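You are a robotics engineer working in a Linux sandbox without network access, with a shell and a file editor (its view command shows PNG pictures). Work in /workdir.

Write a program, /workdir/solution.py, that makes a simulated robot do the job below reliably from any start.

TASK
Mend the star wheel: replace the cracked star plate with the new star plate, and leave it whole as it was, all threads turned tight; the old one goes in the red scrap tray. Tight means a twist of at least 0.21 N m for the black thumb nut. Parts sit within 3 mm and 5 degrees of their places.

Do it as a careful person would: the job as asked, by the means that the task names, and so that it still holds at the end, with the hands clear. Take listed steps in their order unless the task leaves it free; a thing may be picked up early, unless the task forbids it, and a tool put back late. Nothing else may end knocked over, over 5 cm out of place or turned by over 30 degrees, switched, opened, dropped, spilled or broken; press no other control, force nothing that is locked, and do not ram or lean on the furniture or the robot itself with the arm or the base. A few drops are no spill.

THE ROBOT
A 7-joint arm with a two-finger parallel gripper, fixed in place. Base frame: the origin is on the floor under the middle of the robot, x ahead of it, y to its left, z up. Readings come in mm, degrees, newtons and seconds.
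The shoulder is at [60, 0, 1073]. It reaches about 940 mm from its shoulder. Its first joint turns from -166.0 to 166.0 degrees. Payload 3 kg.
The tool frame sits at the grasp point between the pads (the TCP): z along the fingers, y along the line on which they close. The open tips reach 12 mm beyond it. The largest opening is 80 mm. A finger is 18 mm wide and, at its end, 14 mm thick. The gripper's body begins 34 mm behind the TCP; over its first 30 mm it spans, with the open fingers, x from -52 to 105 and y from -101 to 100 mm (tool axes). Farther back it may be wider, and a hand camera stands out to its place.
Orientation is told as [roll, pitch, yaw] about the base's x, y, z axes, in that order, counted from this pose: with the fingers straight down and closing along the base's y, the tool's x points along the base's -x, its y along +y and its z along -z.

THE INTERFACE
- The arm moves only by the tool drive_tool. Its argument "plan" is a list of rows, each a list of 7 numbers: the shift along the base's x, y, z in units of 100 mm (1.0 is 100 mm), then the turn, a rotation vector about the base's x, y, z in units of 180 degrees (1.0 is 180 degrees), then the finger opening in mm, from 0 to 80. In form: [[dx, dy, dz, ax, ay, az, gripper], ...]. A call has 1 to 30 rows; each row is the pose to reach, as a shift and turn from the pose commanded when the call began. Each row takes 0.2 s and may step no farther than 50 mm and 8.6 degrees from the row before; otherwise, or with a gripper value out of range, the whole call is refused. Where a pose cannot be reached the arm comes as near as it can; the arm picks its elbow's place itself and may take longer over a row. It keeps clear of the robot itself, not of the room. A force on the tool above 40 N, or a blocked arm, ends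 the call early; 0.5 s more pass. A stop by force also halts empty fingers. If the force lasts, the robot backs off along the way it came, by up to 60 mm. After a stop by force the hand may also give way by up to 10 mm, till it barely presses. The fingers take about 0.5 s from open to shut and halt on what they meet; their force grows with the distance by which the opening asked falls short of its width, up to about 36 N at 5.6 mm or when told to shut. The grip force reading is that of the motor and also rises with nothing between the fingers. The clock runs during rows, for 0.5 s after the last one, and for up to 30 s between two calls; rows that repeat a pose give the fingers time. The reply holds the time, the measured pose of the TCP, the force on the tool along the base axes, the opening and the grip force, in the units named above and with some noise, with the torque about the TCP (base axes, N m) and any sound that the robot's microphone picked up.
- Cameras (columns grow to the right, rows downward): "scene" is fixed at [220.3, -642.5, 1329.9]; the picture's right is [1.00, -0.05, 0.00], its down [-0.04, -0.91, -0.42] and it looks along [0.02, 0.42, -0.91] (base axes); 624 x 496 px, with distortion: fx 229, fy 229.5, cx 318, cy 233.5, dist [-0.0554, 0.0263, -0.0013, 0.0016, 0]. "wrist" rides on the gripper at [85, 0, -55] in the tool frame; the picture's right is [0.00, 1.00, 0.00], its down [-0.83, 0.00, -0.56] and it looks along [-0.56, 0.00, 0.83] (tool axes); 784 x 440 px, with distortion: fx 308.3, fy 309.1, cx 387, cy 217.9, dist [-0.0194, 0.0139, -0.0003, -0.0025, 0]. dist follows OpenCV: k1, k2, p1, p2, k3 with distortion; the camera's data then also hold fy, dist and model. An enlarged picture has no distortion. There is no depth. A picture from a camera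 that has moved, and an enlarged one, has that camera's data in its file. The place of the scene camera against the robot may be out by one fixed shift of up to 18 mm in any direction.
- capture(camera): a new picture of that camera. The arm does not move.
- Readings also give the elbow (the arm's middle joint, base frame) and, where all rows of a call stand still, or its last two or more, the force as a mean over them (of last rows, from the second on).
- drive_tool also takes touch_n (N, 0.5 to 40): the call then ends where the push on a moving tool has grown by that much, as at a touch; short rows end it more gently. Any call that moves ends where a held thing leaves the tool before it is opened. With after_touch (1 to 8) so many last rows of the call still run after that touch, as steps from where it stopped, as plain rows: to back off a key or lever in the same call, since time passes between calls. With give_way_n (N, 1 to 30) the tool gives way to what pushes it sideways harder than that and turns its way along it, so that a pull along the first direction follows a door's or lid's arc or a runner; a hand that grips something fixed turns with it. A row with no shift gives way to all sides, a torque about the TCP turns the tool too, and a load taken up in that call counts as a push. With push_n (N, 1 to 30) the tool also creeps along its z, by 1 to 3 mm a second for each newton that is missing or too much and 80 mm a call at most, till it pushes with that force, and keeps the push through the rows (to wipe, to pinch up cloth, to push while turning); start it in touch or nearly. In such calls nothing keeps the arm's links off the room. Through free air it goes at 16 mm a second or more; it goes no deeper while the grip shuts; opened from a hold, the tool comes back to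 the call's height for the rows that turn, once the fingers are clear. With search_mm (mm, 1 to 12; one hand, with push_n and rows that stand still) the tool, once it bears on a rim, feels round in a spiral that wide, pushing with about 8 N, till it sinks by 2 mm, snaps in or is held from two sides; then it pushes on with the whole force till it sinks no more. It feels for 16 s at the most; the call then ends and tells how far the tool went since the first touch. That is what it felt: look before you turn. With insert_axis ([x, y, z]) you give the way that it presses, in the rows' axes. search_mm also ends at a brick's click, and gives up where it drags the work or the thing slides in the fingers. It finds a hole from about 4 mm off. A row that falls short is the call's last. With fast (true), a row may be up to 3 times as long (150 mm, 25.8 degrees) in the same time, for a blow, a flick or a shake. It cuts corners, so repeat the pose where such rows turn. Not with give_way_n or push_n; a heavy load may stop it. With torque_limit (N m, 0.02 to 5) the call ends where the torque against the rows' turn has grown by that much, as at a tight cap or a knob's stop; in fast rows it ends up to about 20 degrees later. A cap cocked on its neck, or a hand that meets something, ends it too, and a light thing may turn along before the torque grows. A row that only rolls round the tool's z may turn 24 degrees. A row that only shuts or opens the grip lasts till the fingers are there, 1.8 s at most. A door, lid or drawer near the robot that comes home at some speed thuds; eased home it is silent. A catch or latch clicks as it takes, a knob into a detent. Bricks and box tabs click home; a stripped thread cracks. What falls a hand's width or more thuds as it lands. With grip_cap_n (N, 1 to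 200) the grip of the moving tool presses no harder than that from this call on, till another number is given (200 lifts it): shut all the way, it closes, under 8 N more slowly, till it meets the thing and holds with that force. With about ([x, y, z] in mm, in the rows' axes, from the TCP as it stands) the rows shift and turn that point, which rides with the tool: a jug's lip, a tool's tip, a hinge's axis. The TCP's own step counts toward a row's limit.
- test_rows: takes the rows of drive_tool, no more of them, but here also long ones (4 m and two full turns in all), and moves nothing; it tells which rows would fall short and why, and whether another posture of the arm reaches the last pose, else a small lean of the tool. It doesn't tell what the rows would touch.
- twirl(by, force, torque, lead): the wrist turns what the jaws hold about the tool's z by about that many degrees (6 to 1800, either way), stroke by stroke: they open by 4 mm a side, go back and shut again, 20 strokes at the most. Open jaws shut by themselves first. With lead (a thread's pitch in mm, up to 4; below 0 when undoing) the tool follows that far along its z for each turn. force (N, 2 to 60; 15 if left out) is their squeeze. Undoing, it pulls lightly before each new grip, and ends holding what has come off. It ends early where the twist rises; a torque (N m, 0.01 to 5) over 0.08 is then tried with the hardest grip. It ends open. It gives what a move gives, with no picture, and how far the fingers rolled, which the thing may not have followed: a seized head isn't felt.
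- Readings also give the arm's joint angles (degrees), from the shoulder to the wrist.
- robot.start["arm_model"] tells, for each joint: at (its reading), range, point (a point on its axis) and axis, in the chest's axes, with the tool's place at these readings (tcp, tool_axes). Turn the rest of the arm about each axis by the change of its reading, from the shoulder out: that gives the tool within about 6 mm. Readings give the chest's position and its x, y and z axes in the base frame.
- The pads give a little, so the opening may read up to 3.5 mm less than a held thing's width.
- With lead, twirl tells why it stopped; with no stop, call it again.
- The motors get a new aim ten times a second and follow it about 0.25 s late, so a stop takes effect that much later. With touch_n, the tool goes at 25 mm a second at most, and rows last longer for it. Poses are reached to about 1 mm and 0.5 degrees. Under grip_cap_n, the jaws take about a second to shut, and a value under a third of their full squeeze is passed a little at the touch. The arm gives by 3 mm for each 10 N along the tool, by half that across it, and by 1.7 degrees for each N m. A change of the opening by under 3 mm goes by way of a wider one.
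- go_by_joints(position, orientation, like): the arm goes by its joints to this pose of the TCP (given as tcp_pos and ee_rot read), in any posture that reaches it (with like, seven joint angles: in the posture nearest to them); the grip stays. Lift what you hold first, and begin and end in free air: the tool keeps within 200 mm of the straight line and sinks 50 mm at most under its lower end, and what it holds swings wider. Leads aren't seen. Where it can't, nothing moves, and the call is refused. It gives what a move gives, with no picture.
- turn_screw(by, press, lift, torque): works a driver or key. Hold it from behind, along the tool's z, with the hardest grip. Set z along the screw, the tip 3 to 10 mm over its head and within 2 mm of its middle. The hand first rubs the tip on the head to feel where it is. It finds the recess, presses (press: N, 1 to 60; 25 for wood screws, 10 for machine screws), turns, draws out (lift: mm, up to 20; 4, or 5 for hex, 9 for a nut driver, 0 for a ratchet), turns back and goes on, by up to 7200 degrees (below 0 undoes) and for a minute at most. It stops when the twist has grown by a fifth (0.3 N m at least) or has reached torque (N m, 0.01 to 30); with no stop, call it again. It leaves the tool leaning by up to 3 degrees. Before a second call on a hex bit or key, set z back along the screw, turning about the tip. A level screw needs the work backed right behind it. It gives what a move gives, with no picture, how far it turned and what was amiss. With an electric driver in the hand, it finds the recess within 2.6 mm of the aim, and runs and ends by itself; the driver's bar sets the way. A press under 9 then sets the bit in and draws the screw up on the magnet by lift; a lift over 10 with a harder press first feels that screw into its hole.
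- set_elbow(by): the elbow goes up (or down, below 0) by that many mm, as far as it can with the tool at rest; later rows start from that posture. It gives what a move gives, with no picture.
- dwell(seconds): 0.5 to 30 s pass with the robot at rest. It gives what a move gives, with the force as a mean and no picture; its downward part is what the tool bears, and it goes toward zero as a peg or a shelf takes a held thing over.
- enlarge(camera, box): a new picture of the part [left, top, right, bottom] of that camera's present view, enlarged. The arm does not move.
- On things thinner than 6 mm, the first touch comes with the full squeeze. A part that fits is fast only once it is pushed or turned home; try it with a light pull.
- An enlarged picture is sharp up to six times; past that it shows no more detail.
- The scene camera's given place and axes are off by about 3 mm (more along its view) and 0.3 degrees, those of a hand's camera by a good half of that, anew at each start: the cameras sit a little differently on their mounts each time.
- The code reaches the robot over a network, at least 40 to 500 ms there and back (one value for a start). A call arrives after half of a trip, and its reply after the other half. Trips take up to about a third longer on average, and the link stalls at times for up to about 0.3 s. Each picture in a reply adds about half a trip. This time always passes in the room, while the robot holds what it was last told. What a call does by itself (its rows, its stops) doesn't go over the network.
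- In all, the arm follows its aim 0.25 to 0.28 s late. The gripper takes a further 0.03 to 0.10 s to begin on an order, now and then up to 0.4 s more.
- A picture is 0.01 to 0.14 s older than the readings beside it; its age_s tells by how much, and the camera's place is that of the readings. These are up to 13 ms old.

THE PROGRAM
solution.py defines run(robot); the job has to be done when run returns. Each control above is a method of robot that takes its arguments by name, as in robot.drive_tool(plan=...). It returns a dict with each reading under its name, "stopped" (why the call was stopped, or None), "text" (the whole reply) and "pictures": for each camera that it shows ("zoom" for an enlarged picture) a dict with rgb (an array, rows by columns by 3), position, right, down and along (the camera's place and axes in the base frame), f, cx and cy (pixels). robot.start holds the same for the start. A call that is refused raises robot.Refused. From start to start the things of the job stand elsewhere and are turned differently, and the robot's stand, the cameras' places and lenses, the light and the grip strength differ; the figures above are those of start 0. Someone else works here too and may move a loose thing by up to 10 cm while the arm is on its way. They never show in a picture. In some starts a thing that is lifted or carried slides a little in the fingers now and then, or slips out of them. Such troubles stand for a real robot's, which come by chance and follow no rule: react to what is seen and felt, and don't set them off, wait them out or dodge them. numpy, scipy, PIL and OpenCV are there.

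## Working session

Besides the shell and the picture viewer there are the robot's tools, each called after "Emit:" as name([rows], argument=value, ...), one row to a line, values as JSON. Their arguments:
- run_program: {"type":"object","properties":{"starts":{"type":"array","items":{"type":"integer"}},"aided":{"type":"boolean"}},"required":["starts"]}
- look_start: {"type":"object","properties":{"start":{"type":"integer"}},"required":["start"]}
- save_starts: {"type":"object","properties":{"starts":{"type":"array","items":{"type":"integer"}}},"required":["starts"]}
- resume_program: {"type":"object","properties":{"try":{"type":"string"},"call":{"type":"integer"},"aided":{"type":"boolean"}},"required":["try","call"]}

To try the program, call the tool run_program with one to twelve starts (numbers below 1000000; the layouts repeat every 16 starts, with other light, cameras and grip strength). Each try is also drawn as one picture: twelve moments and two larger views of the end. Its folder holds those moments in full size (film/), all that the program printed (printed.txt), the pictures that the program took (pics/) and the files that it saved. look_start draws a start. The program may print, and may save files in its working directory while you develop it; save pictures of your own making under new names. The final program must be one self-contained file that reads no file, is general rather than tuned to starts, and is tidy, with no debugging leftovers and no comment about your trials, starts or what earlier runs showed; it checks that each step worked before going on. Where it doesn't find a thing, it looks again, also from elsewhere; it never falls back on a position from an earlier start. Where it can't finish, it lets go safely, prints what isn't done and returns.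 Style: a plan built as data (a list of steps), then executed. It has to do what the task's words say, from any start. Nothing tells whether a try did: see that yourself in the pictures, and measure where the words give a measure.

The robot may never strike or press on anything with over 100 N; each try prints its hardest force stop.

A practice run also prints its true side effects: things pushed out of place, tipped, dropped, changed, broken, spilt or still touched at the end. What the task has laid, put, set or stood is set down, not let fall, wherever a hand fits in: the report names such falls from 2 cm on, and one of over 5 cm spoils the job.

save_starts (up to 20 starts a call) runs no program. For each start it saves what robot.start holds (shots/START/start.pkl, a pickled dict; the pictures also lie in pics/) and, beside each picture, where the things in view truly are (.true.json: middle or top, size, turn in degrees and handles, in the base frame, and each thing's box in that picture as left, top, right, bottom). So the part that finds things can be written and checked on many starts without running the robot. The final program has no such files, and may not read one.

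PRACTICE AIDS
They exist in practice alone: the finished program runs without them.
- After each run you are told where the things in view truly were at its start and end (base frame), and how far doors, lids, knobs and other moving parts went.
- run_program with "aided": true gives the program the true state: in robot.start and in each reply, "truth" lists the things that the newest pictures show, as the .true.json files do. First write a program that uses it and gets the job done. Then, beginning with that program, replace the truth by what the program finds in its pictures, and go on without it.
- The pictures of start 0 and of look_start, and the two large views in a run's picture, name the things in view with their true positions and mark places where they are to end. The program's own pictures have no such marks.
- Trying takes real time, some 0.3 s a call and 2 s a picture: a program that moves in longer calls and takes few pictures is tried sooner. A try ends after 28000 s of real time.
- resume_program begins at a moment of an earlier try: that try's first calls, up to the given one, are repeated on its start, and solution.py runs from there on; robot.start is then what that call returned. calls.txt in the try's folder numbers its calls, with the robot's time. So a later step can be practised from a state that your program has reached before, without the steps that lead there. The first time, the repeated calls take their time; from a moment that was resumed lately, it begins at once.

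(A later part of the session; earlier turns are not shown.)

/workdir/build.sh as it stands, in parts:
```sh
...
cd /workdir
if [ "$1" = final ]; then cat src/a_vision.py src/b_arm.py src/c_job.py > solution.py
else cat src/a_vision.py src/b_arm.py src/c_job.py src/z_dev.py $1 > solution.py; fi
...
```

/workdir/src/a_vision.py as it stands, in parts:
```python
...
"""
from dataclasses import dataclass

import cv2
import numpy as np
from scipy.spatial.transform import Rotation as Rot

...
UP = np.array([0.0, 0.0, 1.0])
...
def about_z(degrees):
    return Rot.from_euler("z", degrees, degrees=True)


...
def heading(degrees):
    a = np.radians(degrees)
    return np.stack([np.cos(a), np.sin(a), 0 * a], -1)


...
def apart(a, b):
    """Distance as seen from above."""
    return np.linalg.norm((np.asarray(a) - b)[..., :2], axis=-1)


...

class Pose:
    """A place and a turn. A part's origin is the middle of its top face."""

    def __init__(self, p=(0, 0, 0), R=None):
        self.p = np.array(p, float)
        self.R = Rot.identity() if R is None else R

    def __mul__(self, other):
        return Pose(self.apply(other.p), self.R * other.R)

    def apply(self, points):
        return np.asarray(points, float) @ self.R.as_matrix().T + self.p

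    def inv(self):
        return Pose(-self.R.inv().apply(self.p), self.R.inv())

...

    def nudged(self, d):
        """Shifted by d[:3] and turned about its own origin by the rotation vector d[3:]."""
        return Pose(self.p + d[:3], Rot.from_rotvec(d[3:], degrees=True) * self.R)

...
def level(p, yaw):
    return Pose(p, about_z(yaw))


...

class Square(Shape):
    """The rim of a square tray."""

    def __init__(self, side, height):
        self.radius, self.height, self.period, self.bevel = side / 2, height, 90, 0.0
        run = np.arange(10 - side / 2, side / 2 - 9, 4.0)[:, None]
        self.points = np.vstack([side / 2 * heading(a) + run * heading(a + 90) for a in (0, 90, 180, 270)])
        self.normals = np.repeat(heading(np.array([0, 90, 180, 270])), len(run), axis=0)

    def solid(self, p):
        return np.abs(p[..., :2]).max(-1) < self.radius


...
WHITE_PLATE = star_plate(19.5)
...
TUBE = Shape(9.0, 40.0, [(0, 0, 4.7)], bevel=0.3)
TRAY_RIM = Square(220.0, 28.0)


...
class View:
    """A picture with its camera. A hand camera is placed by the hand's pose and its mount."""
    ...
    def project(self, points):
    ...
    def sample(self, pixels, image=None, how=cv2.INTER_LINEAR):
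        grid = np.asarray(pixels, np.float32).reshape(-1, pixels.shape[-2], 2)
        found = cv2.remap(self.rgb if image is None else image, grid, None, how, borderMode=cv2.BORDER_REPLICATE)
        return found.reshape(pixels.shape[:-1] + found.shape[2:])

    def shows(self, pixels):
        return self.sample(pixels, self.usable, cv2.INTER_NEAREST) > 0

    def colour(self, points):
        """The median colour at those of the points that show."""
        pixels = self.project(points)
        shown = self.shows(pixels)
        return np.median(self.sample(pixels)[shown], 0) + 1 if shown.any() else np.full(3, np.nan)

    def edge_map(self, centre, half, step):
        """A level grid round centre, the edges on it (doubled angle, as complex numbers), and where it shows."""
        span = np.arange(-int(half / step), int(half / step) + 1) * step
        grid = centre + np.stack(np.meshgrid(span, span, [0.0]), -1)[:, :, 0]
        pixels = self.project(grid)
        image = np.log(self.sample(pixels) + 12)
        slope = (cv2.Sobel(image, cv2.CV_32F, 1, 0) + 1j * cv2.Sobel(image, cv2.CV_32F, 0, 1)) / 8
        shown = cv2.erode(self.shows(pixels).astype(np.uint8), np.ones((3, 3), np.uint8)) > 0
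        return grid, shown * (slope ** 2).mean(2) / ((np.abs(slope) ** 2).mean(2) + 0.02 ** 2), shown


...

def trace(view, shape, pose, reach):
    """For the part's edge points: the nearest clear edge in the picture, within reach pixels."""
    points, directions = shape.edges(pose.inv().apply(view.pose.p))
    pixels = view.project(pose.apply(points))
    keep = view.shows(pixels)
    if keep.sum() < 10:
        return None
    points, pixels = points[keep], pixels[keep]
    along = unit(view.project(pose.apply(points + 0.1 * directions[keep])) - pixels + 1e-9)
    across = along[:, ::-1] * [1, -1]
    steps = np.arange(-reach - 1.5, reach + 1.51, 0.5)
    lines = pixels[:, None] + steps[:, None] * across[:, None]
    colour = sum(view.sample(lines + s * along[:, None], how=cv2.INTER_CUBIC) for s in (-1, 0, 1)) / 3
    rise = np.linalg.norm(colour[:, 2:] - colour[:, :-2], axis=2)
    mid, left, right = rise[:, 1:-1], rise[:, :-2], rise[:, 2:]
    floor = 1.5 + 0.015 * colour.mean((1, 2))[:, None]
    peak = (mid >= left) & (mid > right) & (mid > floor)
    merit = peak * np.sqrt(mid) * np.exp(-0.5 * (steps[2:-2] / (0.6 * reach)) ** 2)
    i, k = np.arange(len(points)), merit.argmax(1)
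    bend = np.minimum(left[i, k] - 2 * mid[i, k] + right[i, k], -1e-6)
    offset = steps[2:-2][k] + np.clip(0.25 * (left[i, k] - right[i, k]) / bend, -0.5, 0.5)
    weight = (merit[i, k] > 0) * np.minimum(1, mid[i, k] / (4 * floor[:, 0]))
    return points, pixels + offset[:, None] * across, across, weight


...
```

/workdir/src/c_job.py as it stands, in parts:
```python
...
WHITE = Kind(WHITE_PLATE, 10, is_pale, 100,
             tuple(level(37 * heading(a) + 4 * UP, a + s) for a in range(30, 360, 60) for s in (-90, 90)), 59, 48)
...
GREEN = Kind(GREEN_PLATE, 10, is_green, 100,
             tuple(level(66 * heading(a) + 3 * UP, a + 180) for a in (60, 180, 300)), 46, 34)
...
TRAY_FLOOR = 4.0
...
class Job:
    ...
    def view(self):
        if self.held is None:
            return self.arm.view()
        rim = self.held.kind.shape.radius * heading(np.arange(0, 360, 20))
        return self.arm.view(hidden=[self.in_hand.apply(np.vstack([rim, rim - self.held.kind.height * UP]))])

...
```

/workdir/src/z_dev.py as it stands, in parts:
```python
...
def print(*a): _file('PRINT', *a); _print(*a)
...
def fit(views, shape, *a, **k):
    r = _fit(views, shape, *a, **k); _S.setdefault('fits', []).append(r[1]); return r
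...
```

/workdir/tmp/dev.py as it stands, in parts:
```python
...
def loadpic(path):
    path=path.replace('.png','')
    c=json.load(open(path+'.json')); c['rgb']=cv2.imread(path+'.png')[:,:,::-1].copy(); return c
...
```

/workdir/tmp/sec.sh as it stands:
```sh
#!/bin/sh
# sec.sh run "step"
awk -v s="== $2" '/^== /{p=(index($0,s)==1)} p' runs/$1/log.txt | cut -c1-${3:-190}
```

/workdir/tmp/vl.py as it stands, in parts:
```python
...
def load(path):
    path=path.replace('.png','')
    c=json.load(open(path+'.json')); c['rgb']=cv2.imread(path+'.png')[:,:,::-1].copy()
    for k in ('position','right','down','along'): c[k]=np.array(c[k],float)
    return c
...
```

View /workdir/runs/016_start11/film.png

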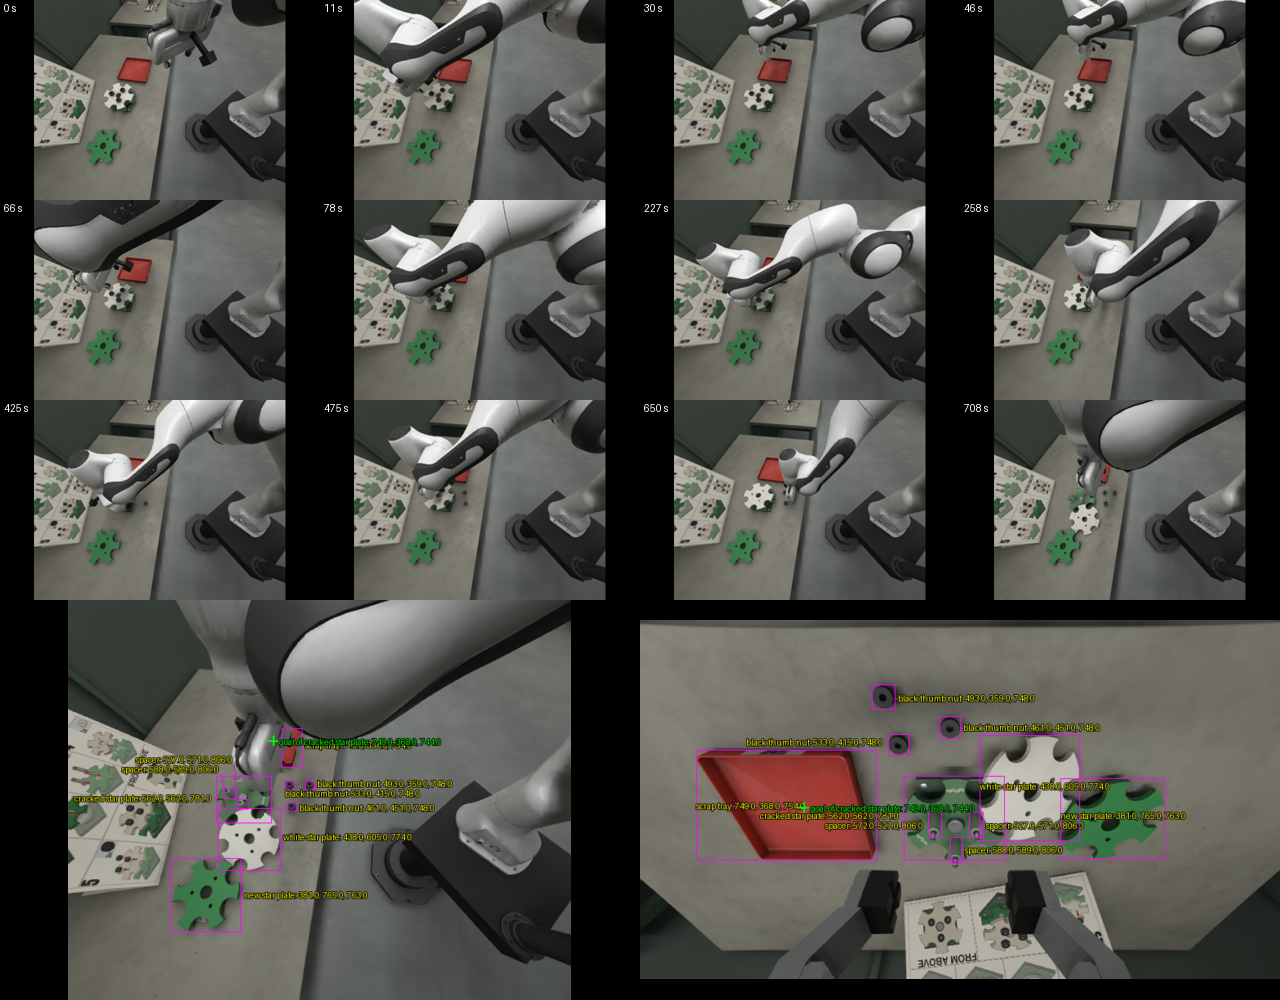

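```bash
cd /workdir; tmp/sec.sh 016_start9 "scrap" 220; tmp/sec.sh 016_start7 "locate tray" 220; tmp/sec.sh 016_start10 "locate tray" 220; tmp/sec.sh 016_start10 "scrap" 220;  tmp/sec.sh 016_start15 "scrap" 220; tmp/sec.sh 016_start12 "scrap" 220 | head -14
```

```text
== scrap cracked plate
  [229 822s] confirm cracked plate OK 0.89 [ -0.6  -0.8 -50.5] r[ 0.   0.1 -0. ] off [ 0.1 -1.  -0.5]
  [232 825s] confirm cracked plate OK 0.81 [ -0.2   1.2 -49.5] r[ 0.  -0.2 -0. ] off [-1.1  1.7  0.9]
  [236 832s] drive_tool at [-67.    0.2 -46.9] r[-0.1  0.9 -0. ] F [0.8, 0.0, 0.4] T [-0.06, 0.03, -0.04] w 34.4  stopped in row 1: the force on the tool passed its limit at 40 N (the readings are from after the stop) 
  [236 832s] hold cracked plate w 34.4 [66.4 -1.  -2.6] r[ 0.1 -0.8  0. ]
  [240 839s] regard [67.3  0.7 -1.9] r[ 0.1 -0.8  0.4] share 0.86/0.86 was [66.4 -1.  -2.6] r[ 0.1 -0.8  0. ] w 34.1
  [242 841s] confirm tray OK 0.78 [  -9.4 -268.4  -68. ] r[0.  0.  0.2] off [-0.2 -0.   0. ]
  [244 843s] regard [67.3  0.7 -1.9] r[ 0.1 -0.8  0.3] share 0.85/0.85 was [67.3  0.7 -1.9] r[ 0.1 -0.8  0.4] w 34.1
  [247 847s] regard [67.3  0.7 -1.9] r[ 0.1 -0.9  0.3] share 0.90/0.90 was [67.3  0.7 -1.9] r[ 0.1 -0.8  0.3] w 34.1
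  [251 854s] drive_tool at [ -76.2 -269.1  -78.9] r[-0.1  0.8 -0.4] F [-0.4, -0.6, 1.3] T [-0.14, 0.1, -0.02] w 34.1  stopped in row 10: TOUCH 
  [251 854s] down: dz 0.2 part at [  -9.  -268.9  -81.7] r[-0.  -0.1 -0.1]
  [254 860s] done; cpu 0.6 new[18, 270, -68] spacer[-160, -146, -56] spacer[-164, -216, -56] white[-156, 170, -86] nut[-150, -7, -80] nut[-125, -83, -80] nut[-190, -63, -80] cracked[-10, -267, -46] tray[-8, -270, -68]
== locate tray
  [18 31s] candidates tray ['[  -7.2 -263.8  -68. ] r[ 0.   0.  89.8]']
  [20 35s] candidates tray []
  [22 39s] candidates tray ['[  -2.2 -265.5  -68. ] r[ 0.   0.  89.9]']
  [24 43s] candidates tray []
  [26 48s] candidates tray []
  [28 52s] candidates tray ['[  -6.5 -268.4  -68. ] r[ 0.   0.  90.2]']
  [30 56s] candidates tray []
  [32 59s] candidates tray ['[  -3.  -265.5  -68. ] r[ 0.   0.  89.9]']
  [34 62s] candidates tray ['[  12.9 -270.2  -68. ] r[ 0.   0.  90.2]']
  [34 62s] confirm tray NO 0.00 [  12.8 -268.8  -68. ] r[ 0.   0.  90.1] off [0.9 1.1 0. ]
  [36 68s] candidates tray []
  [39 76s] candidates tray ['[  -5.5 -267.   -68. ] r[ 0.   0.  90.1]']
  [41 80s] candidates tray ['[  13.4 -270.2  -68. ] r[ 0.   0.  89.7]']
  [41 80s] confirm tray NO 0.50 [  13.5 -270.2  -68. ] r[ 0.   0.  89.7] off [ 0.1 -0.1  0. ]
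  [44 88s] candidates tray []
  [46 92s] candidates tray []
  [49 100s] candidates tray ['[  -1.7 -263.6  -68. ] r[ 0.   0.  90.1]']
  [51 105s] candidates tray []
PRINT locate tray: it is nowhere to be seen
PRINT Stopped (80.2 is not a number from 0 to 80). Not done: locate tray; locate new plate; lay_aside nut 1; lay_aside nut 2; lay_aside nut 3; lay_aside white plate; lay_aside spacer 1; lay_aside spacer 2; lay_aside spac
== locate tray
  [18 26s] candidates tray []
  [20 28s] candidates tray ['[  -2.8 -266.2  -68. ] r[ 0.   0.  -0.2]']
  [22 33s] candidates tray []
  [24 36s] candidates tray ['[  -5.8 -270.8  -68. ] r[ 0.  0. -0.]']
  [26 39s] candidates tray ['[  -5.1 -268.2  -68. ] r[ 0.   0.  -0.2]']
  [26 39s] confirm tray NO 0.67 [  -5.1 -268.2  -68. ] r[ 0.   0.  -0.2] off [-0. -0.  0.]
  [28 43s] candidates tray []
  [30 47s] candidates tray []
  [32 51s] candidates tray ['[  -1.8 -270.4  -68. ] r[ 0.   0.  -0.1]']
  [34 54s] candidates tray []
  [36 59s] candidates tray []
  [39 66s] candidates tray ['[  -3.3 -267.   -68. ] r[ 0.   0.  -0.3]']
  [41 69s] candidates tray []
  [43 72s] candidates tray ['[  -0.  -267.7  -68. ] r[ 0.   0.  -0.2]']
  [45 75s] candidates tray []
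  [48 82s] candidates tray []
PRINT locate tray: it is nowhere to be seen
  [52 89s] candidates tray ['[  -6.8 -269.3  -68. ] r[ 0.   0.  -0.1]']
  [54 93s] candidates tray ['[  -5.7 -270.1  -68. ] r[ 0.   0.  -0.4]']
  [54 93s] confirm tray OK 0.74 [  -5.7 -270.1  -68. ] r[ 0.   0.  -0.4] off [-0. -0.  0.]
  [54 93s] done; cpu 7.3 new[15, 270, -69] spacer[37, 0, -11] spacer[-18, -33, -11] white[0, 0, -1] nut[37, 0, 15] nut[-19, 32, 15] nut[-18, -33, 15] cracked[0, 0, -51] tray[-4, -270, -69]
== scrap cracked plate
  [251 827s] confirm cracked plate OK 0.83 [  0.3  -0.6 -49.8] r[ 0.3  0.3 -0.1] off [ 0.7 -0.2  0.2]
  [254 830s] confirm cracked plate OK 0.83 [  0.3  -1.  -49.4] r[ 0.2  0.2 -0. ] off [ 0.3 -0.2  0.4]
  [260 838s] hold cracked plate w 34.3 [66.5 -0.8 -2.6] r[ 0.3 -0.3 -0.1]
  [264 845s] regard [67.8 -0.9 -2.5] r[ 0.5 -0.9 -0. ] share 0.92/0.92 was [66.5 -0.8 -2.6] r[ 0.3 -0.3 -0.1] w 34.2
  [266 847s] confirm tray NO 0.63 [  -5.4 -269.4  -68. ] r[ 0.   0.  -0.4] off [-0.2  0.7  0. ]
  [268 849s] candidates tray ['[  -1.8 -267.1  -68. ] r[0.  0.  0.4]']
  [270 851s] candidates tray ['[ -29.6 -270.1  -68. ] r[ 0.   0.  -0.4]']
  [270 851s] confirm tray NO 0.69 [ -29.6 -270.1  -68. ] r[ 0.   0.  -0.4] off [0. 0. 0.]
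  [272 853s] candidates tray ['[  -6.  -270.4  -68. ] r[ 0.  0. -0.]']
  [274 856s] candidates tray ['[   8.  -270.5  -68. ] r[ 0.   0.  -0.1]']
  [274 856s] confirm tray NO 0.65 [   8.  -270.5  -68. ] r[ 0.   0.  -0.1] off [-0. -0.  0.]
  [276 858s] candidates tray ['[  -1.9 -267.1  -68. ] r[ 0.   0.  -0.1]']
  [278 860s] candidates tray ['[ -29.8 -271.6  -68. ] r[ 0.   0.  -0.4]']
  [278 860s] confirm tray OK 0.79 [ -29.8 -271.6  -68. ] r[ 0.   0.  -0.4] off [-0.  0.  0.]
  [280 862s] regard [67.8 -0.8 -2.7] r[ 0.4 -0.7  0.1] share 0.90/0.90 was [67.8 -0.9 -2.5] r[ 0.5 -0.9 -0. ] w 34.2
  [283 865s] regard [67.3 -1.  -2.5] r[ 0.4 -0.5 -0. ] share 0.83/0.83 was [67.8 -0.8 -2.7] r[ 0.4 -0.7  0.1] w 34.2
  [284 867s] drive_tool at [ -97.3 -271.1  -54.5] r[-0.2  0.9 -0.3] F [-0.1, -0.3, 0.5] T [-0.05, 0.06, -0.01] w 34.2  stopped in row 3: TOUCH 
PRINT scrap cracked plate: the hand met something
PRINT Stopped (the bench has no room for it). Not done: scrap cracked plate; mount new plate; mount spacer 1; mount spacer 2; mount spacer 3; mount white plate; mount nut 1; mount nut 2; mount nut 3; tighten nut 1; tight
== scrap cracked plate
  [235 851s] confirm cracked plate OK 0.84 [ -0.6  -1.6 -49.6] r[-0.2  0.4 -0.2] off [ 0.7 -1.5  0.4]
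  [238 856s] confirm cracked plate OK 0.83 [ -0.1   0.5 -49.6] r[-0.2  0.2 -0.2] off [-1.2  1.8 -0. ]
  [244 866s] hold cracked plate w 33.9 [67.1 -1.2 -3.9] r[ 0.3  0.1 -0. ]
  [248 873s] regard [67.9  1.5 -3.9] r[ 0.4 -0.3  1.1] share 0.86/0.86 was [67.1 -1.2 -3.9] r[ 0.3  0.1 -0. ] w 33.9
  [250 877s] confirm tray NO 0.54 [ -13.3 -271.6  -68. ] r[ 0.   0.  -0.3] off [-0.5 -1.4  0. ]
  [252 879s] candidates tray []
  [254 882s] candidates tray ['[ -10.9 -269.3  -68. ] r[ 0.   0.  -0.1]']
  [256 885s] candidates tray ['[  31.8 -271.2  -68. ] r[ 0.   0.  -0.2]']
  [256 885s] confirm tray NO 0.63 [  31.8 -271.1  -68. ] r[ 0.   0.  -0.2] off [0. 0. 0.]
  [258 888s] candidates tray ['[ -23.  -264.6  -68. ] r[ 0.   0.  -0.1]']
  [260 892s] candidates tray ['[  -1.5 -269.1  -68. ] r[ 0.   0.  -0.2]']
  [260 892s] confirm tray NO 0.63 [  -1.5 -269.1  -68. ] r[ 0.   0.  -0.2] off [-0.  0.  0.]
  [262 895s] candidates tray []
  [264 898s] candidates tray ['[ -11.8 -267.1  -68. ] r[0.  0.  0.1]']
  [266 902s] candidates tray ['[  31.8 -269.   -68. ] r[ 0.   0.  -0.2]']
  [266 902s] confirm tray NO 0.55 [  31.9 -269.1  -68. ] r[ 0.   0.  -0.2] off [0.1 0.1 0. ]
  [268 906s] candidates tray ['[  -6.  -270.7  -68. ] r[0. 0. 0.]']
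  [270 910s] candidates tray ['[ -35.5 -271.2  -68. ] r[ 0.   0.  -0.1]']
  [270 910s] confirm tray NO 0.66 [ -35.5 -271.2  -68. ] r[ 0.   0.  -0.1] off [ 0. -0.  0.]
  [272 914s] candidates tray ['[  -2.4 -268.3  -68. ] r[ 0.   0.  -0.2]']
  [274 920s] candidates tray ['[ -34.9 -269.   -68. ] r[ 0.   0.  -0.1]']
  [274 920s] confirm tray NO 0.68 [ -34.9 -269.   -68. ] r[ 0.   0.  -0.1] off [0. 0. 0.]
  [276 925s] candidates tray []
  [278 928s] candidates tray []
  [280 933s] candidates tray []
  [282 937s] candidates tray []
PRINT scrap cracked plate: it is nowhere to be seen
PRINT Stopped (the bench has no room for it). Not done: scrap cracked plate; mount new plate; mount spacer 1; mount spacer 2; mount spacer 3; mount white plate; mount nut 1; mount nut 2; mount nut 3; tighten nut 1; tight
== scrap cracked plate
  [233 829s] confirm cracked plate NO 0.00 [  0.4  -0.  -50.1] r[0.3 0.  0.5] off [ 0.3  0.2 -0.1]
  [235 832s] candidates cracked plate []
  [237 834s] candidates cracked plate []
  [239 838s] candidates cracked plate []
  [241 843s] candidates cracked plate []
  [243 848s] candidates cracked plate []
  [245 852s] candidates cracked plate []
  [247 858s] candidates cracked plate []
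  [249 862s] candidates cracked plate []
  [252 872s] candidates cracked plate []
  [254 875s] candidates cracked plate []
  [257 884s] candidates cracked plate []
PRINT scrap cracked plate: it is nowhere to be seen
```

```bash
cd /workdir; ls runs/016_start12/pics | wc -l; ls runs/016_start12/pics | head -8; cat runs/016_start12/pics/$(ls runs/016_start12/pics | grep json | sed -n 5p); ls runs/016_start7/pics | grep png | tr '\n' ' '; cat tmp/mont.py; du -sh runs
```

```text
266
000_scene.json
000_scene.png
000_wrist.json
000_wrist.png
002_scene.json
002_scene.png
003_wrist.json
003_wrist.png
{"position": [493.9, 477.3, 1082.8], "right": [-0.738, 0.6747, 0.0032], "down": [0.5583, 0.6079, 0.5645], "along": [0.379, 0.4185, -0.8254], "f": 308.3, "cx": 387.0, "cy": 217.9, "fy": 309.1, "dist": [-0.0194, 0.0139, -0.0003, -0.0025, 0], "model": "radial", "age_s": 0.139}000_scene.png 000_wrist.png 002_scene.png 003_wrist.png 005_wrist.png 010_wrist.png 012_wrist.png 015_wrist.png 017_wrist.png 020_wrist.png 022_wrist.png 025_wrist.png 027_wrist.png 030_wrist.png 032_wrist.png 035_wrist.png 037_wrist.png 040_wrist.png 042_wrist.png 045_wrist.png 049_wrist.png 052_wrist.png 056_wrist.png 059_wrist.png 063_wrist.png 066_wrist.png import sys, cv2, numpy as np
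out=sys.argv[1]; cols=int(sys.argv[2]); sc=float(sys.argv[3]); fs=sys.argv[4:]
ims=[cv2.imread(f) for f in fs]
h=max(i.shape[0] for i in ims); w=max(i.shape[1] for i in ims)
T=[]
for i,f in zip(ims,fs):
    c=np.zeros((h,w,3),np.uint8); c[:i.shape[0],:i.shape[1]]=i
    c=cv2.resize(c,None,fx=sc,fy=sc,interpolation=cv2.INTER_AREA if sc<1 else cv2.INTER_CUBIC)
    cv2.putText(c,f.split('/')[-1][:-4],(5,18),0,0.55,(0,255,255),1); T.append(c)
while len(T)%cols: T.append(np.zeros_like(T[0]))
cv2.imwrite(out,np.vstack([np.hstack(T[i:i+cols]) for i in range(0,len(T),cols)]))
778M	runs
```

```bash
cd /workdir; ls runs/016_start12/pics | grep wrist.png | sed -n 55,66p | tr '\n' ' '; ls runs/016_start15/pics | grep wrist.png | sed -n 58,68p | tr '\n' ' '; P=runs/016_start7/pics; python3 tmp/mont.py tmp/m.png 2 0.85 $P/020_wrist.png $P/022_wrist.png runs/016_start10/pics/$(ls runs/016_start10/pics | grep wrist.png | sed -n 11p) runs/016_start12/pics/$(ls runs/016_start12/pics | grep wrist.png | sed -n 62p) runs/016_start15/pics/$(ls runs/016_start15/pics | grep wrist.png | sed -n 67p) runs/016_start15/pics/$(ls runs/016_start15/pics | grep wrist.png | sed -n 68p)
```

```text
235_wrist.png 239_wrist.png 245_wrist.png 247_wrist.png 250_wrist.png 261_wrist.png 263_wrist.png 265_wrist.png 268_wrist.png 270_wrist.png 272_wrist.png 274_wrist.png 265_wrist.png 275_wrist.png 277_wrist.png 279_wrist.png 281_wrist.png 283_wrist.png 285_wrist.png 288_wrist.png 290_wrist.png 292_wrist.png 294_wrist.png 
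```

View /workdir/tmp/m.png

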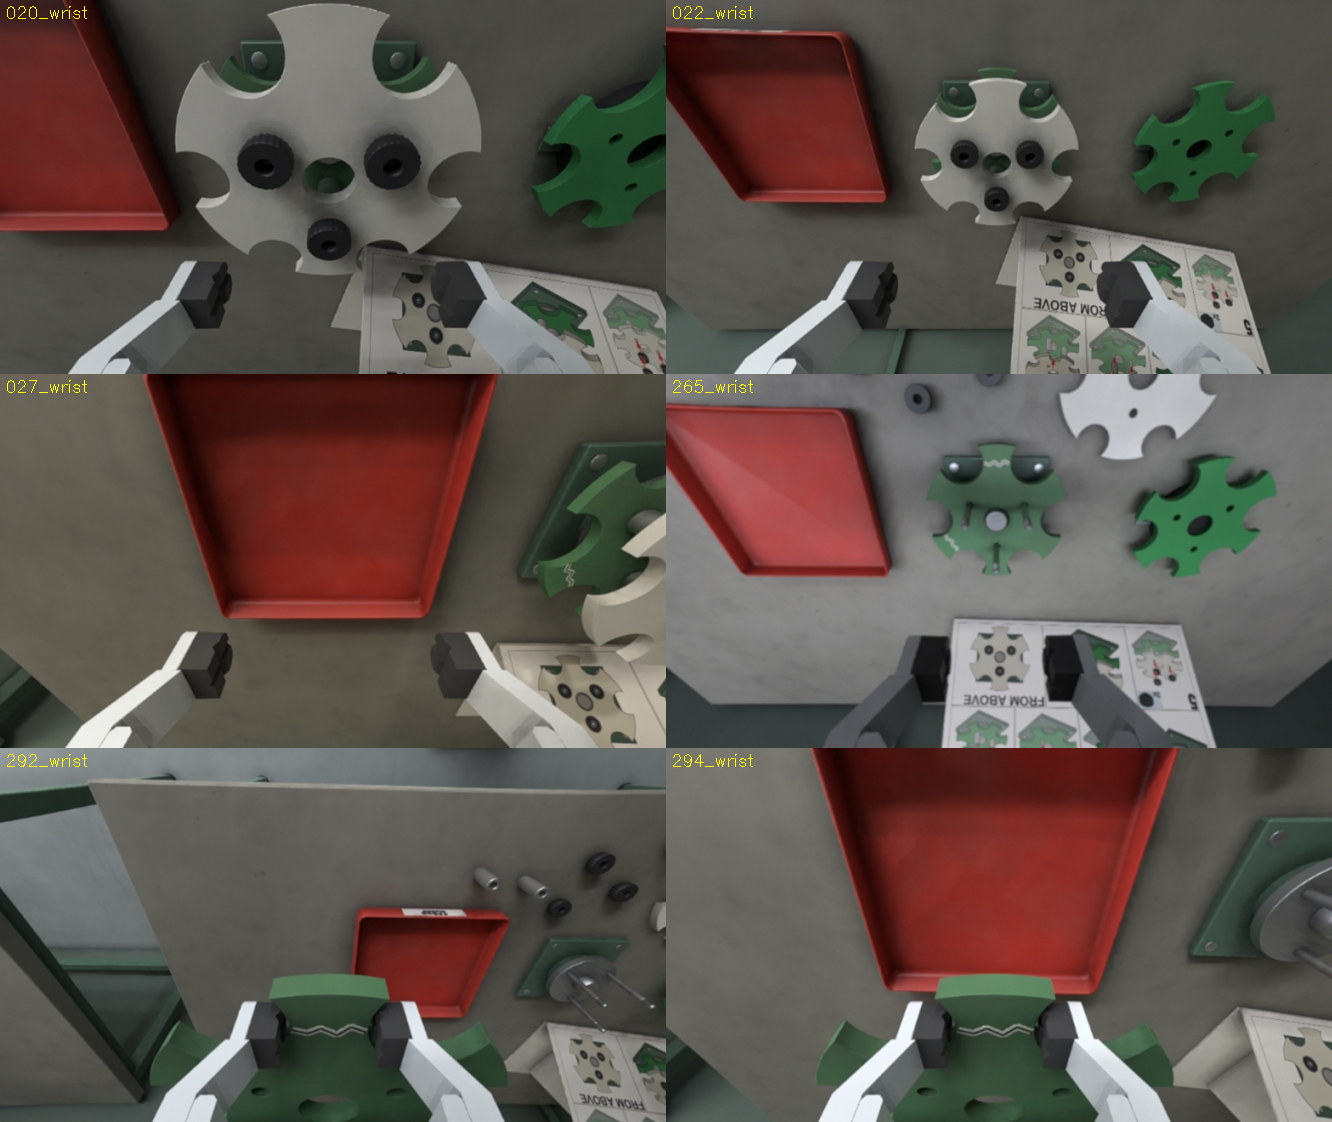

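```bash
cd /workdir; cat > tmp/col.py <<'E'
exec(open('/workdir/tmp/dev.py').read())
import re,os
def wheel_of(run):
    for l in open(f'/workdir/runs/{run}/log.txt'):
        m=re.search(r'wheel \[(.*?)\] r\[(.*?)\] mount \[(.*?)\] r\[(.*?)\]',l)
        if m:
            v=[np.array(x.split(),float) for x in m.groups()]
            return Pose(v[0],Rot.from_rotvec(v[1],degrees=True)),Pose(v[2],Rot.from_rotvec(v[3],degrees=True))
def views(run):
    W,M=wheel_of(run); d=f'/workdir/runs/{run}/pics/'
    st=pickle.load(open('/workdir/shots/%d/start.pkl'%(int(run.split('start')[1])%16),'rb'))
    for f in sorted(glob.glob(d+'*_wrist.png')):
        yield f,W
if __name__=='__main__':
  for run in sorted(os.listdir('/workdir/runs')):
    if not run.startswith(('015','016')): continue
    W,M=wheel_of(run); out={}
    for f,_ in views(run):
        c=json.load(open(f[:-4]+'.json')); q=W.inv().apply(c['position'])
        for name,kind,g in (('cr',GREEN,Pose(-50*UP)),('wh',WHITE,Pose()),('new',GREEN,level((15,270,-68),12))):
            if apart(q,g.p+[-90,0,0])<25 and abs(q[2]-125)<10 or (name=='wh' and apart(q,[-143,0,0])<15 and abs(q[2]-125)<10) or (name!='wh' and apart(q,g.p+[-170,0,0])<20 and abs(q[2]-125)<10):
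                v=View(loadpic(f)); pose,share,_=fit([v],kind.shape,W*g,[4,4,3,2,2,3])
                if share>0.7 and name not in out:
                    fc=v.colour(pose.apply(kind.shape.face)); out[name]=f"{name} {fc.round().astype(int)} g/m {fc[1]/max(fc[0],fc[2]):.2f} g/mean {2*fc[1]/(fc[0]+fc[2]):.2f}"
    print(run,*[out.get(k,'-') for k in ('cr','new','wh')],sep=' | ')
E
python3 tmp/col.py
```

```text
015_start0 | cr [ 81 108  80] g/m 1.34 g/mean 1.34 | new [ 68 122  77] g/m 1.58 g/mean 1.68 | wh [184 182 170] g/m 0.99 g/mean 1.03
015_start1 | cr [63 82 54] g/m 1.30 g/mean 1.40 | - | wh [151 145 123] g/m 0.96 g/mean 1.06
015_start13 | cr [58 78 56] g/m 1.35 g/mean 1.37 | new [46 86 53] g/m 1.62 g/mean 1.73 | wh [154 151 140] g/m 0.98 g/mean 1.03
015_start14 | cr [73 97 72] g/m 1.32 g/mean 1.33 | - | wh [144 141 131] g/m 0.98 g/mean 1.03
016_start10 | cr [60 80 57] g/m 1.34 g/mean 1.37 | - | wh [133 128 113] g/m 0.96 g/mean 1.04
016_start11 | - | - | wh [159 142 124] g/m 0.89 g/mean 1.00
016_start12 | cr [60 83 67] g/m 1.23 g/mean 1.30 | - | wh [126 127 129] g/m 0.98 g/mean 0.99
016_start15 | cr [57 81 60] g/m 1.36 g/mean 1.40 | new [41 84 51] g/m 1.66 g/mean 1.83 | wh [119 118 114] g/m 0.99 g/mean 1.02
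016_start2 | cr [58 77 59] g/m 1.30 g/mean 1.31 | - | wh [150 147 142] g/m 0.98 g/mean 1.00
016_start3 | - | - | wh [117 116 104] g/m 0.99 g/mean 1.04
016_start4 | cr [ 83 105  77] g/m 1.26 g/mean 1.31 | - | wh [179 174 160] g/m 0.98 g/mean 1.03
016_start5 | cr [55 73 54] g/m 1.32 g/mean 1.34 | - | wh [137 138 126] g/m 1.00 g/mean 1.04
016_start6 | cr [52 72 50] g/m 1.37 g/mean 1.40 | - | wh [122 116 105] g/m 0.95 g/mean 1.02
016_start7 | - | - | wh [120 119 113] g/m 1.00 g/mean 1.02
016_start8 | cr [72 95 63] g/m 1.33 g/mean 1.42 | new [46 87 47] g/m 1.87 g/mean 1.89 | wh [140 132 113] g/m 0.94 g/mean 1.04
016_start9 | cr [61 77 57] g/m 1.27 g/mean 1.31 | new [45 82 49] g/m 1.66 g/mean 1.74 | wh [140 131 121] g/m 0.94 g/mean 1.01
```

```bash
cd /workdir; cat > tmp/shares.py <<'E'
import re,glob,sys,collections
import numpy as np
D=collections.defaultdict(list)
for f in sorted(glob.glob('/workdir/runs/'+sys.argv[1]+'/log.txt')):
    step=''
    for l in open(f):
        if l.startswith('=='): step=' '.join(l.split()[1:3])
        m=re.search(r'confirm (\w+).* (OK|NO) ([\d.]+)',l)
        if m and float(m[3])>0: D[step,'confirm',m[1]].append((float(m[3]),f.split('/')[-2]))
        m=re.search(r'regard.*share [\d.]+/([\d.]+)',l)
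        if m: D[step,'regard',''].append((float(m[1]),f.split('/')[-2]))
for k,v in D.items():
    v.sort(); print(*k,len(v),'median',v[len(v)//2][0],'lowest',v[:3])
E
python3 tmp/shares.py '01[56]*'; grep -c TOUCH runs/016_start[2569]/log.txt; for s in 2 4 5 6 8 9; do awk '/^== /{s=$0} /TOUCH/{c[s]++} END{for(k in c) if(c[k]>1) print FILENAME,k,c[k]}' runs/016_start$s/log.txt; done
```

```text
locate tray confirm tray 29 median 0.71 lowest [(0.5, '016_start7'), (0.52, '016_start3'), (0.6, '016_start11')]
locate new confirm new 15 median 0.97 lowest [(0.88, '016_start6'), (0.93, '016_start15'), (0.94, '016_start10')]
lay_aside nut confirm nut 90 median 0.74 lowest [(0.57, '015_start0'), (0.58, '016_start9'), (0.6, '015_start14')]
lay_aside nut regard  135 median 0.75 lowest [(0.61, '016_start12'), (0.64, '015_start13'), (0.64, '016_start2')]
lay_aside white confirm white 30 median 0.91 lowest [(0.83, '016_start6'), (0.84, '016_start10'), (0.84, '016_start15')]
lay_aside white regard  42 median 0.84 lowest [(0.71, '016_start15'), (0.73, '016_start6'), (0.75, '016_start8')]
lay_aside spacer confirm spacer 78 median 0.81 lowest [(0.66, '016_start6'), (0.68, '016_start12'), (0.68, '016_start12')]
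lay_aside spacer regard  117 median 0.8 lowest [(0.68, '016_start6'), (0.7, '016_start15'), (0.7, '016_start6')]
scrap cracked confirm cracked 24 median 0.84 lowest [(0.78, '016_start6'), (0.79, '016_start6'), (0.8, '015_start0')]
scrap cracked regard  34 median 0.87 lowest [(0.76, '016_start2'), (0.83, '015_start0'), (0.83, '015_start1')]
scrap cracked confirm tray 22 median 0.74 lowest [(0.54, '016_start15'), (0.55, '016_start15'), (0.63, '016_start10')]
mount new confirm new 22 median 0.96 lowest [(0.87, '016_start6'), (0.88, '016_start6'), (0.93, '015_start13')]
mount new regard  30 median 0.88 lowest [(0.77, '015_start0'), (0.77, '016_start2'), (0.79, '015_start1')]
mount spacer confirm spacer 62 median 0.85 lowest [(0.72, '016_start6'), (0.73, '015_start0'), (0.75, '015_start0')]
mount spacer regard  95 median 0.8 lowest [(0.71, '016_start6'), (0.71, '016_start6'), (0.71, '016_start6')]
mount white confirm white 20 median 0.96 lowest [(0.87, '016_start6'), (0.88, '016_start6'), (0.94, '016_start8')]
mount white regard  30 median 0.85 lowest [(0.73, '016_start8'), (0.74, '016_start6'), (0.75, '016_start6')]
mount nut confirm nut 61 median 0.83 lowest [(0.69, '016_start6'), (0.71, '016_start6'), (0.71, '016_start6')]
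mount nut regard  90 median 0.75 lowest [(0.68, '015_start0'), (0.68, '015_start13'), (0.69, '015_start1')]
tighten nut confirm nut 68 median 0.75 lowest [(0.58, '016_start5'), (0.6, '015_start0'), (0.6, '016_start9')]
runs/016_start2/log.txt:17
runs/016_start5/log.txt:18
runs/016_start6/log.txt:19
runs/016_start9/log.txt:18
runs/016_start5/log.txt == mount spacer 1 2
runs/016_start5/log.txt == mount spacer 2 2
runs/016_start6/log.txt == mount white plate 2
runs/016_start6/log.txt == mount spacer 3 2
runs/016_start6/log.txt == mount new plate 2
runs/016_start8/log.txt == mount spacer 2 2
runs/016_start8/log.txt == mount spacer 3 2
runs/016_start9/log.txt == mount spacer 3 2
runs/016_start9/log.txt == mount new plate 2
```

```bash
cd /workdir; cp -r src tmp/src_v16; python3 - <<'E'
p='src/a_vision.py'; s=open(p).read()
def rep(a,b):
    global s
    assert s.count(a)==1,(s.count(a),a); s=s.replace(a,b)
rep("from dataclasses import dataclass\n","from dataclasses import dataclass\nfrom functools import lru_cache\n")
rep('''class Pose:
''','''def square_grid(half, step):
    span = np.arange(-int(half / step), int(half / step) + 1) * step
    return np.stack(np.meshgrid(span, span, [0.0]), -1)[:, :, 0]


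class Pose:
''')
rep('''    def nudged(self, d):''','''    def backed(self, by):
        """Shifted along its own z; for the hand, that is away from what it points at."""
        return Pose(self.apply(by * UP), self.R)

    def nudged(self, d):''')
a=s.index("class Square(Shape):"); b=s.index("STUDS = ")
s=s[:a].rstrip()+'''

    @lru_cache
    def templates(self, step):
        """For each yaw, the top outline on a grid, with its normals at doubled angle."""
        size = int(self.radius / step) + 2
        found = []
        for yaw in [0.0] if self.period is None else np.arange(0, self.period / 2, 5.0):
            cells = np.round(about_z(yaw).apply(self.points) / step).astype(int) + size
            normals = about_z(yaw).apply(self.normals)
            doubled = (normals[:, 0] + 1j * normals[:, 1]) ** 2 / len(normals)
            template = np.zeros((2 * size + 1, 2 * size + 1, 2), np.float32)
            np.add.at(template, (cells[:, 1], cells[:, 0]), np.stack([doubled.real, doubled.imag], 1))
            found.append((yaw, template))
        return size, found


'''+s[b:]
rep('''TRAY_RIM = Square(220.0, 28.0)
''','''TRAY_HALF, TRAY_HEIGHT, TRAY_FLOOR = 110.0, 28.0, 4.0
TRAY_RIM = np.array([TRAY_HALF * heading(a) + run * heading(a + 90)
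                     for a in range(0, 360, 90) for run in np.linspace(-TRAY_HALF, TRAY_HALF, 45)])
''')
a=s.index("    def edge_map("); b=s.index("def trace(")
s=s[:a]+'''    def edge_map(self, grid):
        """The edges on a grid of points, as directions at doubled angle."""
        pixels = self.project(grid)
        image = np.log(self.sample(pixels) + 12)
        across, along = cv2.Sobel(image, cv2.CV_32F, 1, 0) / 8, cv2.Sobel(image, cv2.CV_32F, 0, 1) / 8
        shown = cv2.erode(self.shows(pixels).astype(np.uint8), np.ones((3, 3), np.uint8))
        doubled = np.dstack([(across ** 2 - along ** 2).sum(2), (2 * across * along).sum(2)])
        return doubled * (shown / ((across ** 2 + along ** 2).sum(2) + 3 * 0.02 ** 2))[..., None]


def match(view, shape, plane, reach, step, count):
    """Scores and poses in a plane, within reach of its origin, where the part's top outline lies on edges."""
    size, templates = shape.templates(step)
    grid = square_grid(reach + size * step, step)
    edges = view.edge_map(plane.apply(grid))
    scores = [cv2.matchTemplate(edges, template, cv2.TM_CCORR) for _, template in templates]
    grid = grid[size:-size, size:-size]
    best, which = np.max(scores, 0) * (apart(grid, 0) <= reach), np.argmax(scores, 0)
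    found = []
    for _ in range(count):
        cell = np.unravel_index(best.argmax(), best.shape)
        if best[cell] < 0.15:
            break
        found.append((float(best[cell]), plane * level(grid[cell], templates[which[cell]][0])))
        best[apart(grid, grid[cell]) < shape.radius] = 0
    return found


'''+s[b:]
open(p,'w').write(s)
E
cat > tmp/t1.py <<'E'
exec(open('/workdir/src/a_vision.py').read())
import json,glob,time,re,sys
def loadpic(path):
    path=path.replace('.png','')
    c=json.load(open(path+'.json')); c['rgb']=cv2.imread(path+'.png')[:,:,::-1].copy(); return c
np.set_printoptions(suppress=True,linewidth=200)
f=sorted(glob.glob('/workdir/runs/016_start11/pics/*wrist.png'))[-1]; print(f)
v=View(loadpic(f)); W=level((562,562,831),45)
c=W.apply([-140,140,-96])
t=time.time()
planes=[Pose(c+z*UP,Rot.from_rotvec(tilt*heading(a),degrees=True)) for tilt,n in ((0,1),(12,6),(24,12),(36,16),(48,18)) for a in np.arange(n)*360/n for z in np.arange(10-2*tilt,125+2*tilt,25)]
print(len(planes))
r=[m for p in planes for m in match(v,WHITE_PLATE,p,150,5.0,1)]
print(time.time()-t)
r.sort(key=lambda m:-m[0])
for sc,g in r[:12]:
    pose,share,_=max((fit([v],WHITE_PLATE,x,[5,5,10,6,6,4],(6,4,3,2,2)) for x in (g,g*level((0,0,0),60))),key=lambda q:q[1])
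    print(round(sc,2),g.p.round(),round(g.tilt),'->',round(share,2),pose.p.round(1),round(pose.tilt,1))
print(time.time()-t)
E
python3 tmp/t1.py
```

```text
/workdir/runs/016_start11/pics/197_wrist.png
565
51.64800977706909
0.67 [435. 599. 791.] 24 -> 0.98 [437.7 606.4 779.8] 20.2
0.61 [438. 607. 780.] 12 -> 0.97 [437.7 606.5 779.7] 20.1
0.58 [442. 622. 757.] 24 -> 0.98 [437.7 606.6 779.5] 20.1
0.56 [437. 607. 780.] 24 -> 0.98 [437.7 606.5 779.6] 20.1
0.52 [443. 622. 754.] 12 -> 0.98 [437.8 606.7 779.4] 20.1
0.49 [442. 616. 766.] 12 -> 0.98 [437.7 606.6 779.5] 20.1
0.45 [441. 618. 764.] 24 -> 0.97 [437.7 606.6 779.5] 20.1
0.45 [451. 637. 736.] 24 -> 0.97 [437.8 606.8 779.3] 20.1
0.43 [441. 619. 764.] 24 -> 0.97 [437.7 606.6 779.5] 20.1
0.41 [447. 631. 744.] 12 -> 0.98 [437.8 606.7 779.3] 20.1
0.4 [445. 632. 744.] 24 -> 0.98 [437.8 606.7 779.3] 20.1
0.4 [430. 574. 820.] 24 -> 0.54 [433.9 592.1 796.3] 21.3
52.63681983947754
```

```bash
cd /workdir; python3 - <<'E'
p='src/a_vision.py'; s=open(p).read()
def rep(a,b):
    global s
    assert s.count(a)==1,(s.count(a),a); s=s.replace(a,b)
rep("from scipy.spatial","from scipy import fft\nfrom scipy.spatial")
a=s.index("    @lru_cache"); b=s.index("STUDS = ")
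s=s[:a]+'''    @lru_cache(maxsize=8)
    def templates(self, step, size):
        """Yaws, and for each the spectrum of the top outline on a grid, with its normals at doubled angle."""
        yaws = [0.0] if self.period is None else np.arange(0, self.period / 2, 5.0)
        templates = np.zeros((len(yaws), size, size), np.complex64)
        for yaw, template in zip(yaws, templates):
            cells = np.round(about_z(yaw).apply(self.points) / step).astype(int)
            normals = about_z(yaw).apply(self.normals)
            np.add.at(template, (cells[:, 1], cells[:, 0]), (normals[:, 0] + 1j * normals[:, 1]) ** 2 / len(normals))
        return yaws, fft.fft2(templates).conj()


'''+s[b:]
a=s.index("    def edge_map("); b=s.index("def trace(")
s=s[:a]+'''    def edge_map(self, grid):
        """The edges on a grid of points, as complex numbers at doubled angle."""
        pixels = self.project(grid)
        image = np.log(self.sample(pixels) + 12)
        slope = (cv2.Sobel(image, cv2.CV_32F, 1, 0) + 1j * cv2.Sobel(image, cv2.CV_32F, 0, 1)) / 8
        shown = cv2.erode(self.shows(pixels).astype(np.uint8), np.ones((3, 3), np.uint8))
        return shown * (slope ** 2).mean(2) / ((np.abs(slope) ** 2).mean(2) + 0.02 ** 2)


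def match(view, shape, plane, reach, step, count):
    """Scores and poses in a plane, within reach of its origin, where the part's top outline lies on edges."""
    grid = square_grid(reach + shape.radius + 2 * step, step)
    size = fft.next_fast_len(len(grid))
    yaws, templates = shape.templates(step, size)
    scores = fft.ifft2(fft.fft2(view.edge_map(plane.apply(grid)), (size, size)) * templates).real
    scores = scores[:, :len(grid), :len(grid)]
    best = scores.max(0) * (apart(grid, 0) <= reach)
    found = []
    for _ in range(count):
        row, column = np.unravel_index(best.argmax(), best.shape)
        if best[row, column] < 0.15:
            break
        yaw = yaws[scores[:, row, column].argmax()]
        found.append((float(best[row, column]), plane * level(grid[row, column], yaw)))
        best[apart(grid, grid[row, column]) < shape.radius] = 0
    return found


'''+s[b:]
open(p,'w').write(s)
E
sed -i 's/((0,1),(12,6),(24,12),(36,16),(48,18))/((0,1),(20,7),(40,12))/; s/125+2\*tilt,25/125+2*tilt,30/' tmp/t1.py; python3 tmp/t1.py
```

```text
/workdir/runs/016_start11/pics/197_wrist.png
173
0.8770086765289307
0.66 [445. 623. 759.] 20 -> 0.98 [437.8 606.6 779.5] 20.1
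0.64 [435. 598. 787.] 20 -> 0.97 [437.7 606.4 779.7] 20.1
0.41 [439. 613. 768.] 20 -> 0.45 [438.2 607.9 778.6] 14.0
0.4 [448. 633. 745.] 20 -> 0.98 [437.8 606.7 779.3] 20.1
0.33 [435. 604. 795.] 20 -> 0.42 [435.4 605.8 787.4] 13.5
0.33 [444. 627. 745.] 0 -> 0.98 [437.8 606.7 779.4] 20.1
0.33 [423. 568. 832.] 20 -> 0.42 [428.  580.3 815. ] 17.7
0.31 [439. 608. 794.] 40 -> 0.33 [434.8 603.6 799.4] 41.0
0.31 [433. 605. 793.] 40 -> 0.32 [432.7 605.3 793.7] 31.1
0.31 [439. 604. 780.] 20 -> 0.39 [437.7 606.1 780.6] 13.0
0.3 [439. 611. 761.] 20 -> 0.38 [441.  608.  767.7] 16.7
0.3 [439. 619. 773.] 40 -> 0.29 [437.8 612.5 778.7] 53.1
1.661238193511963
```

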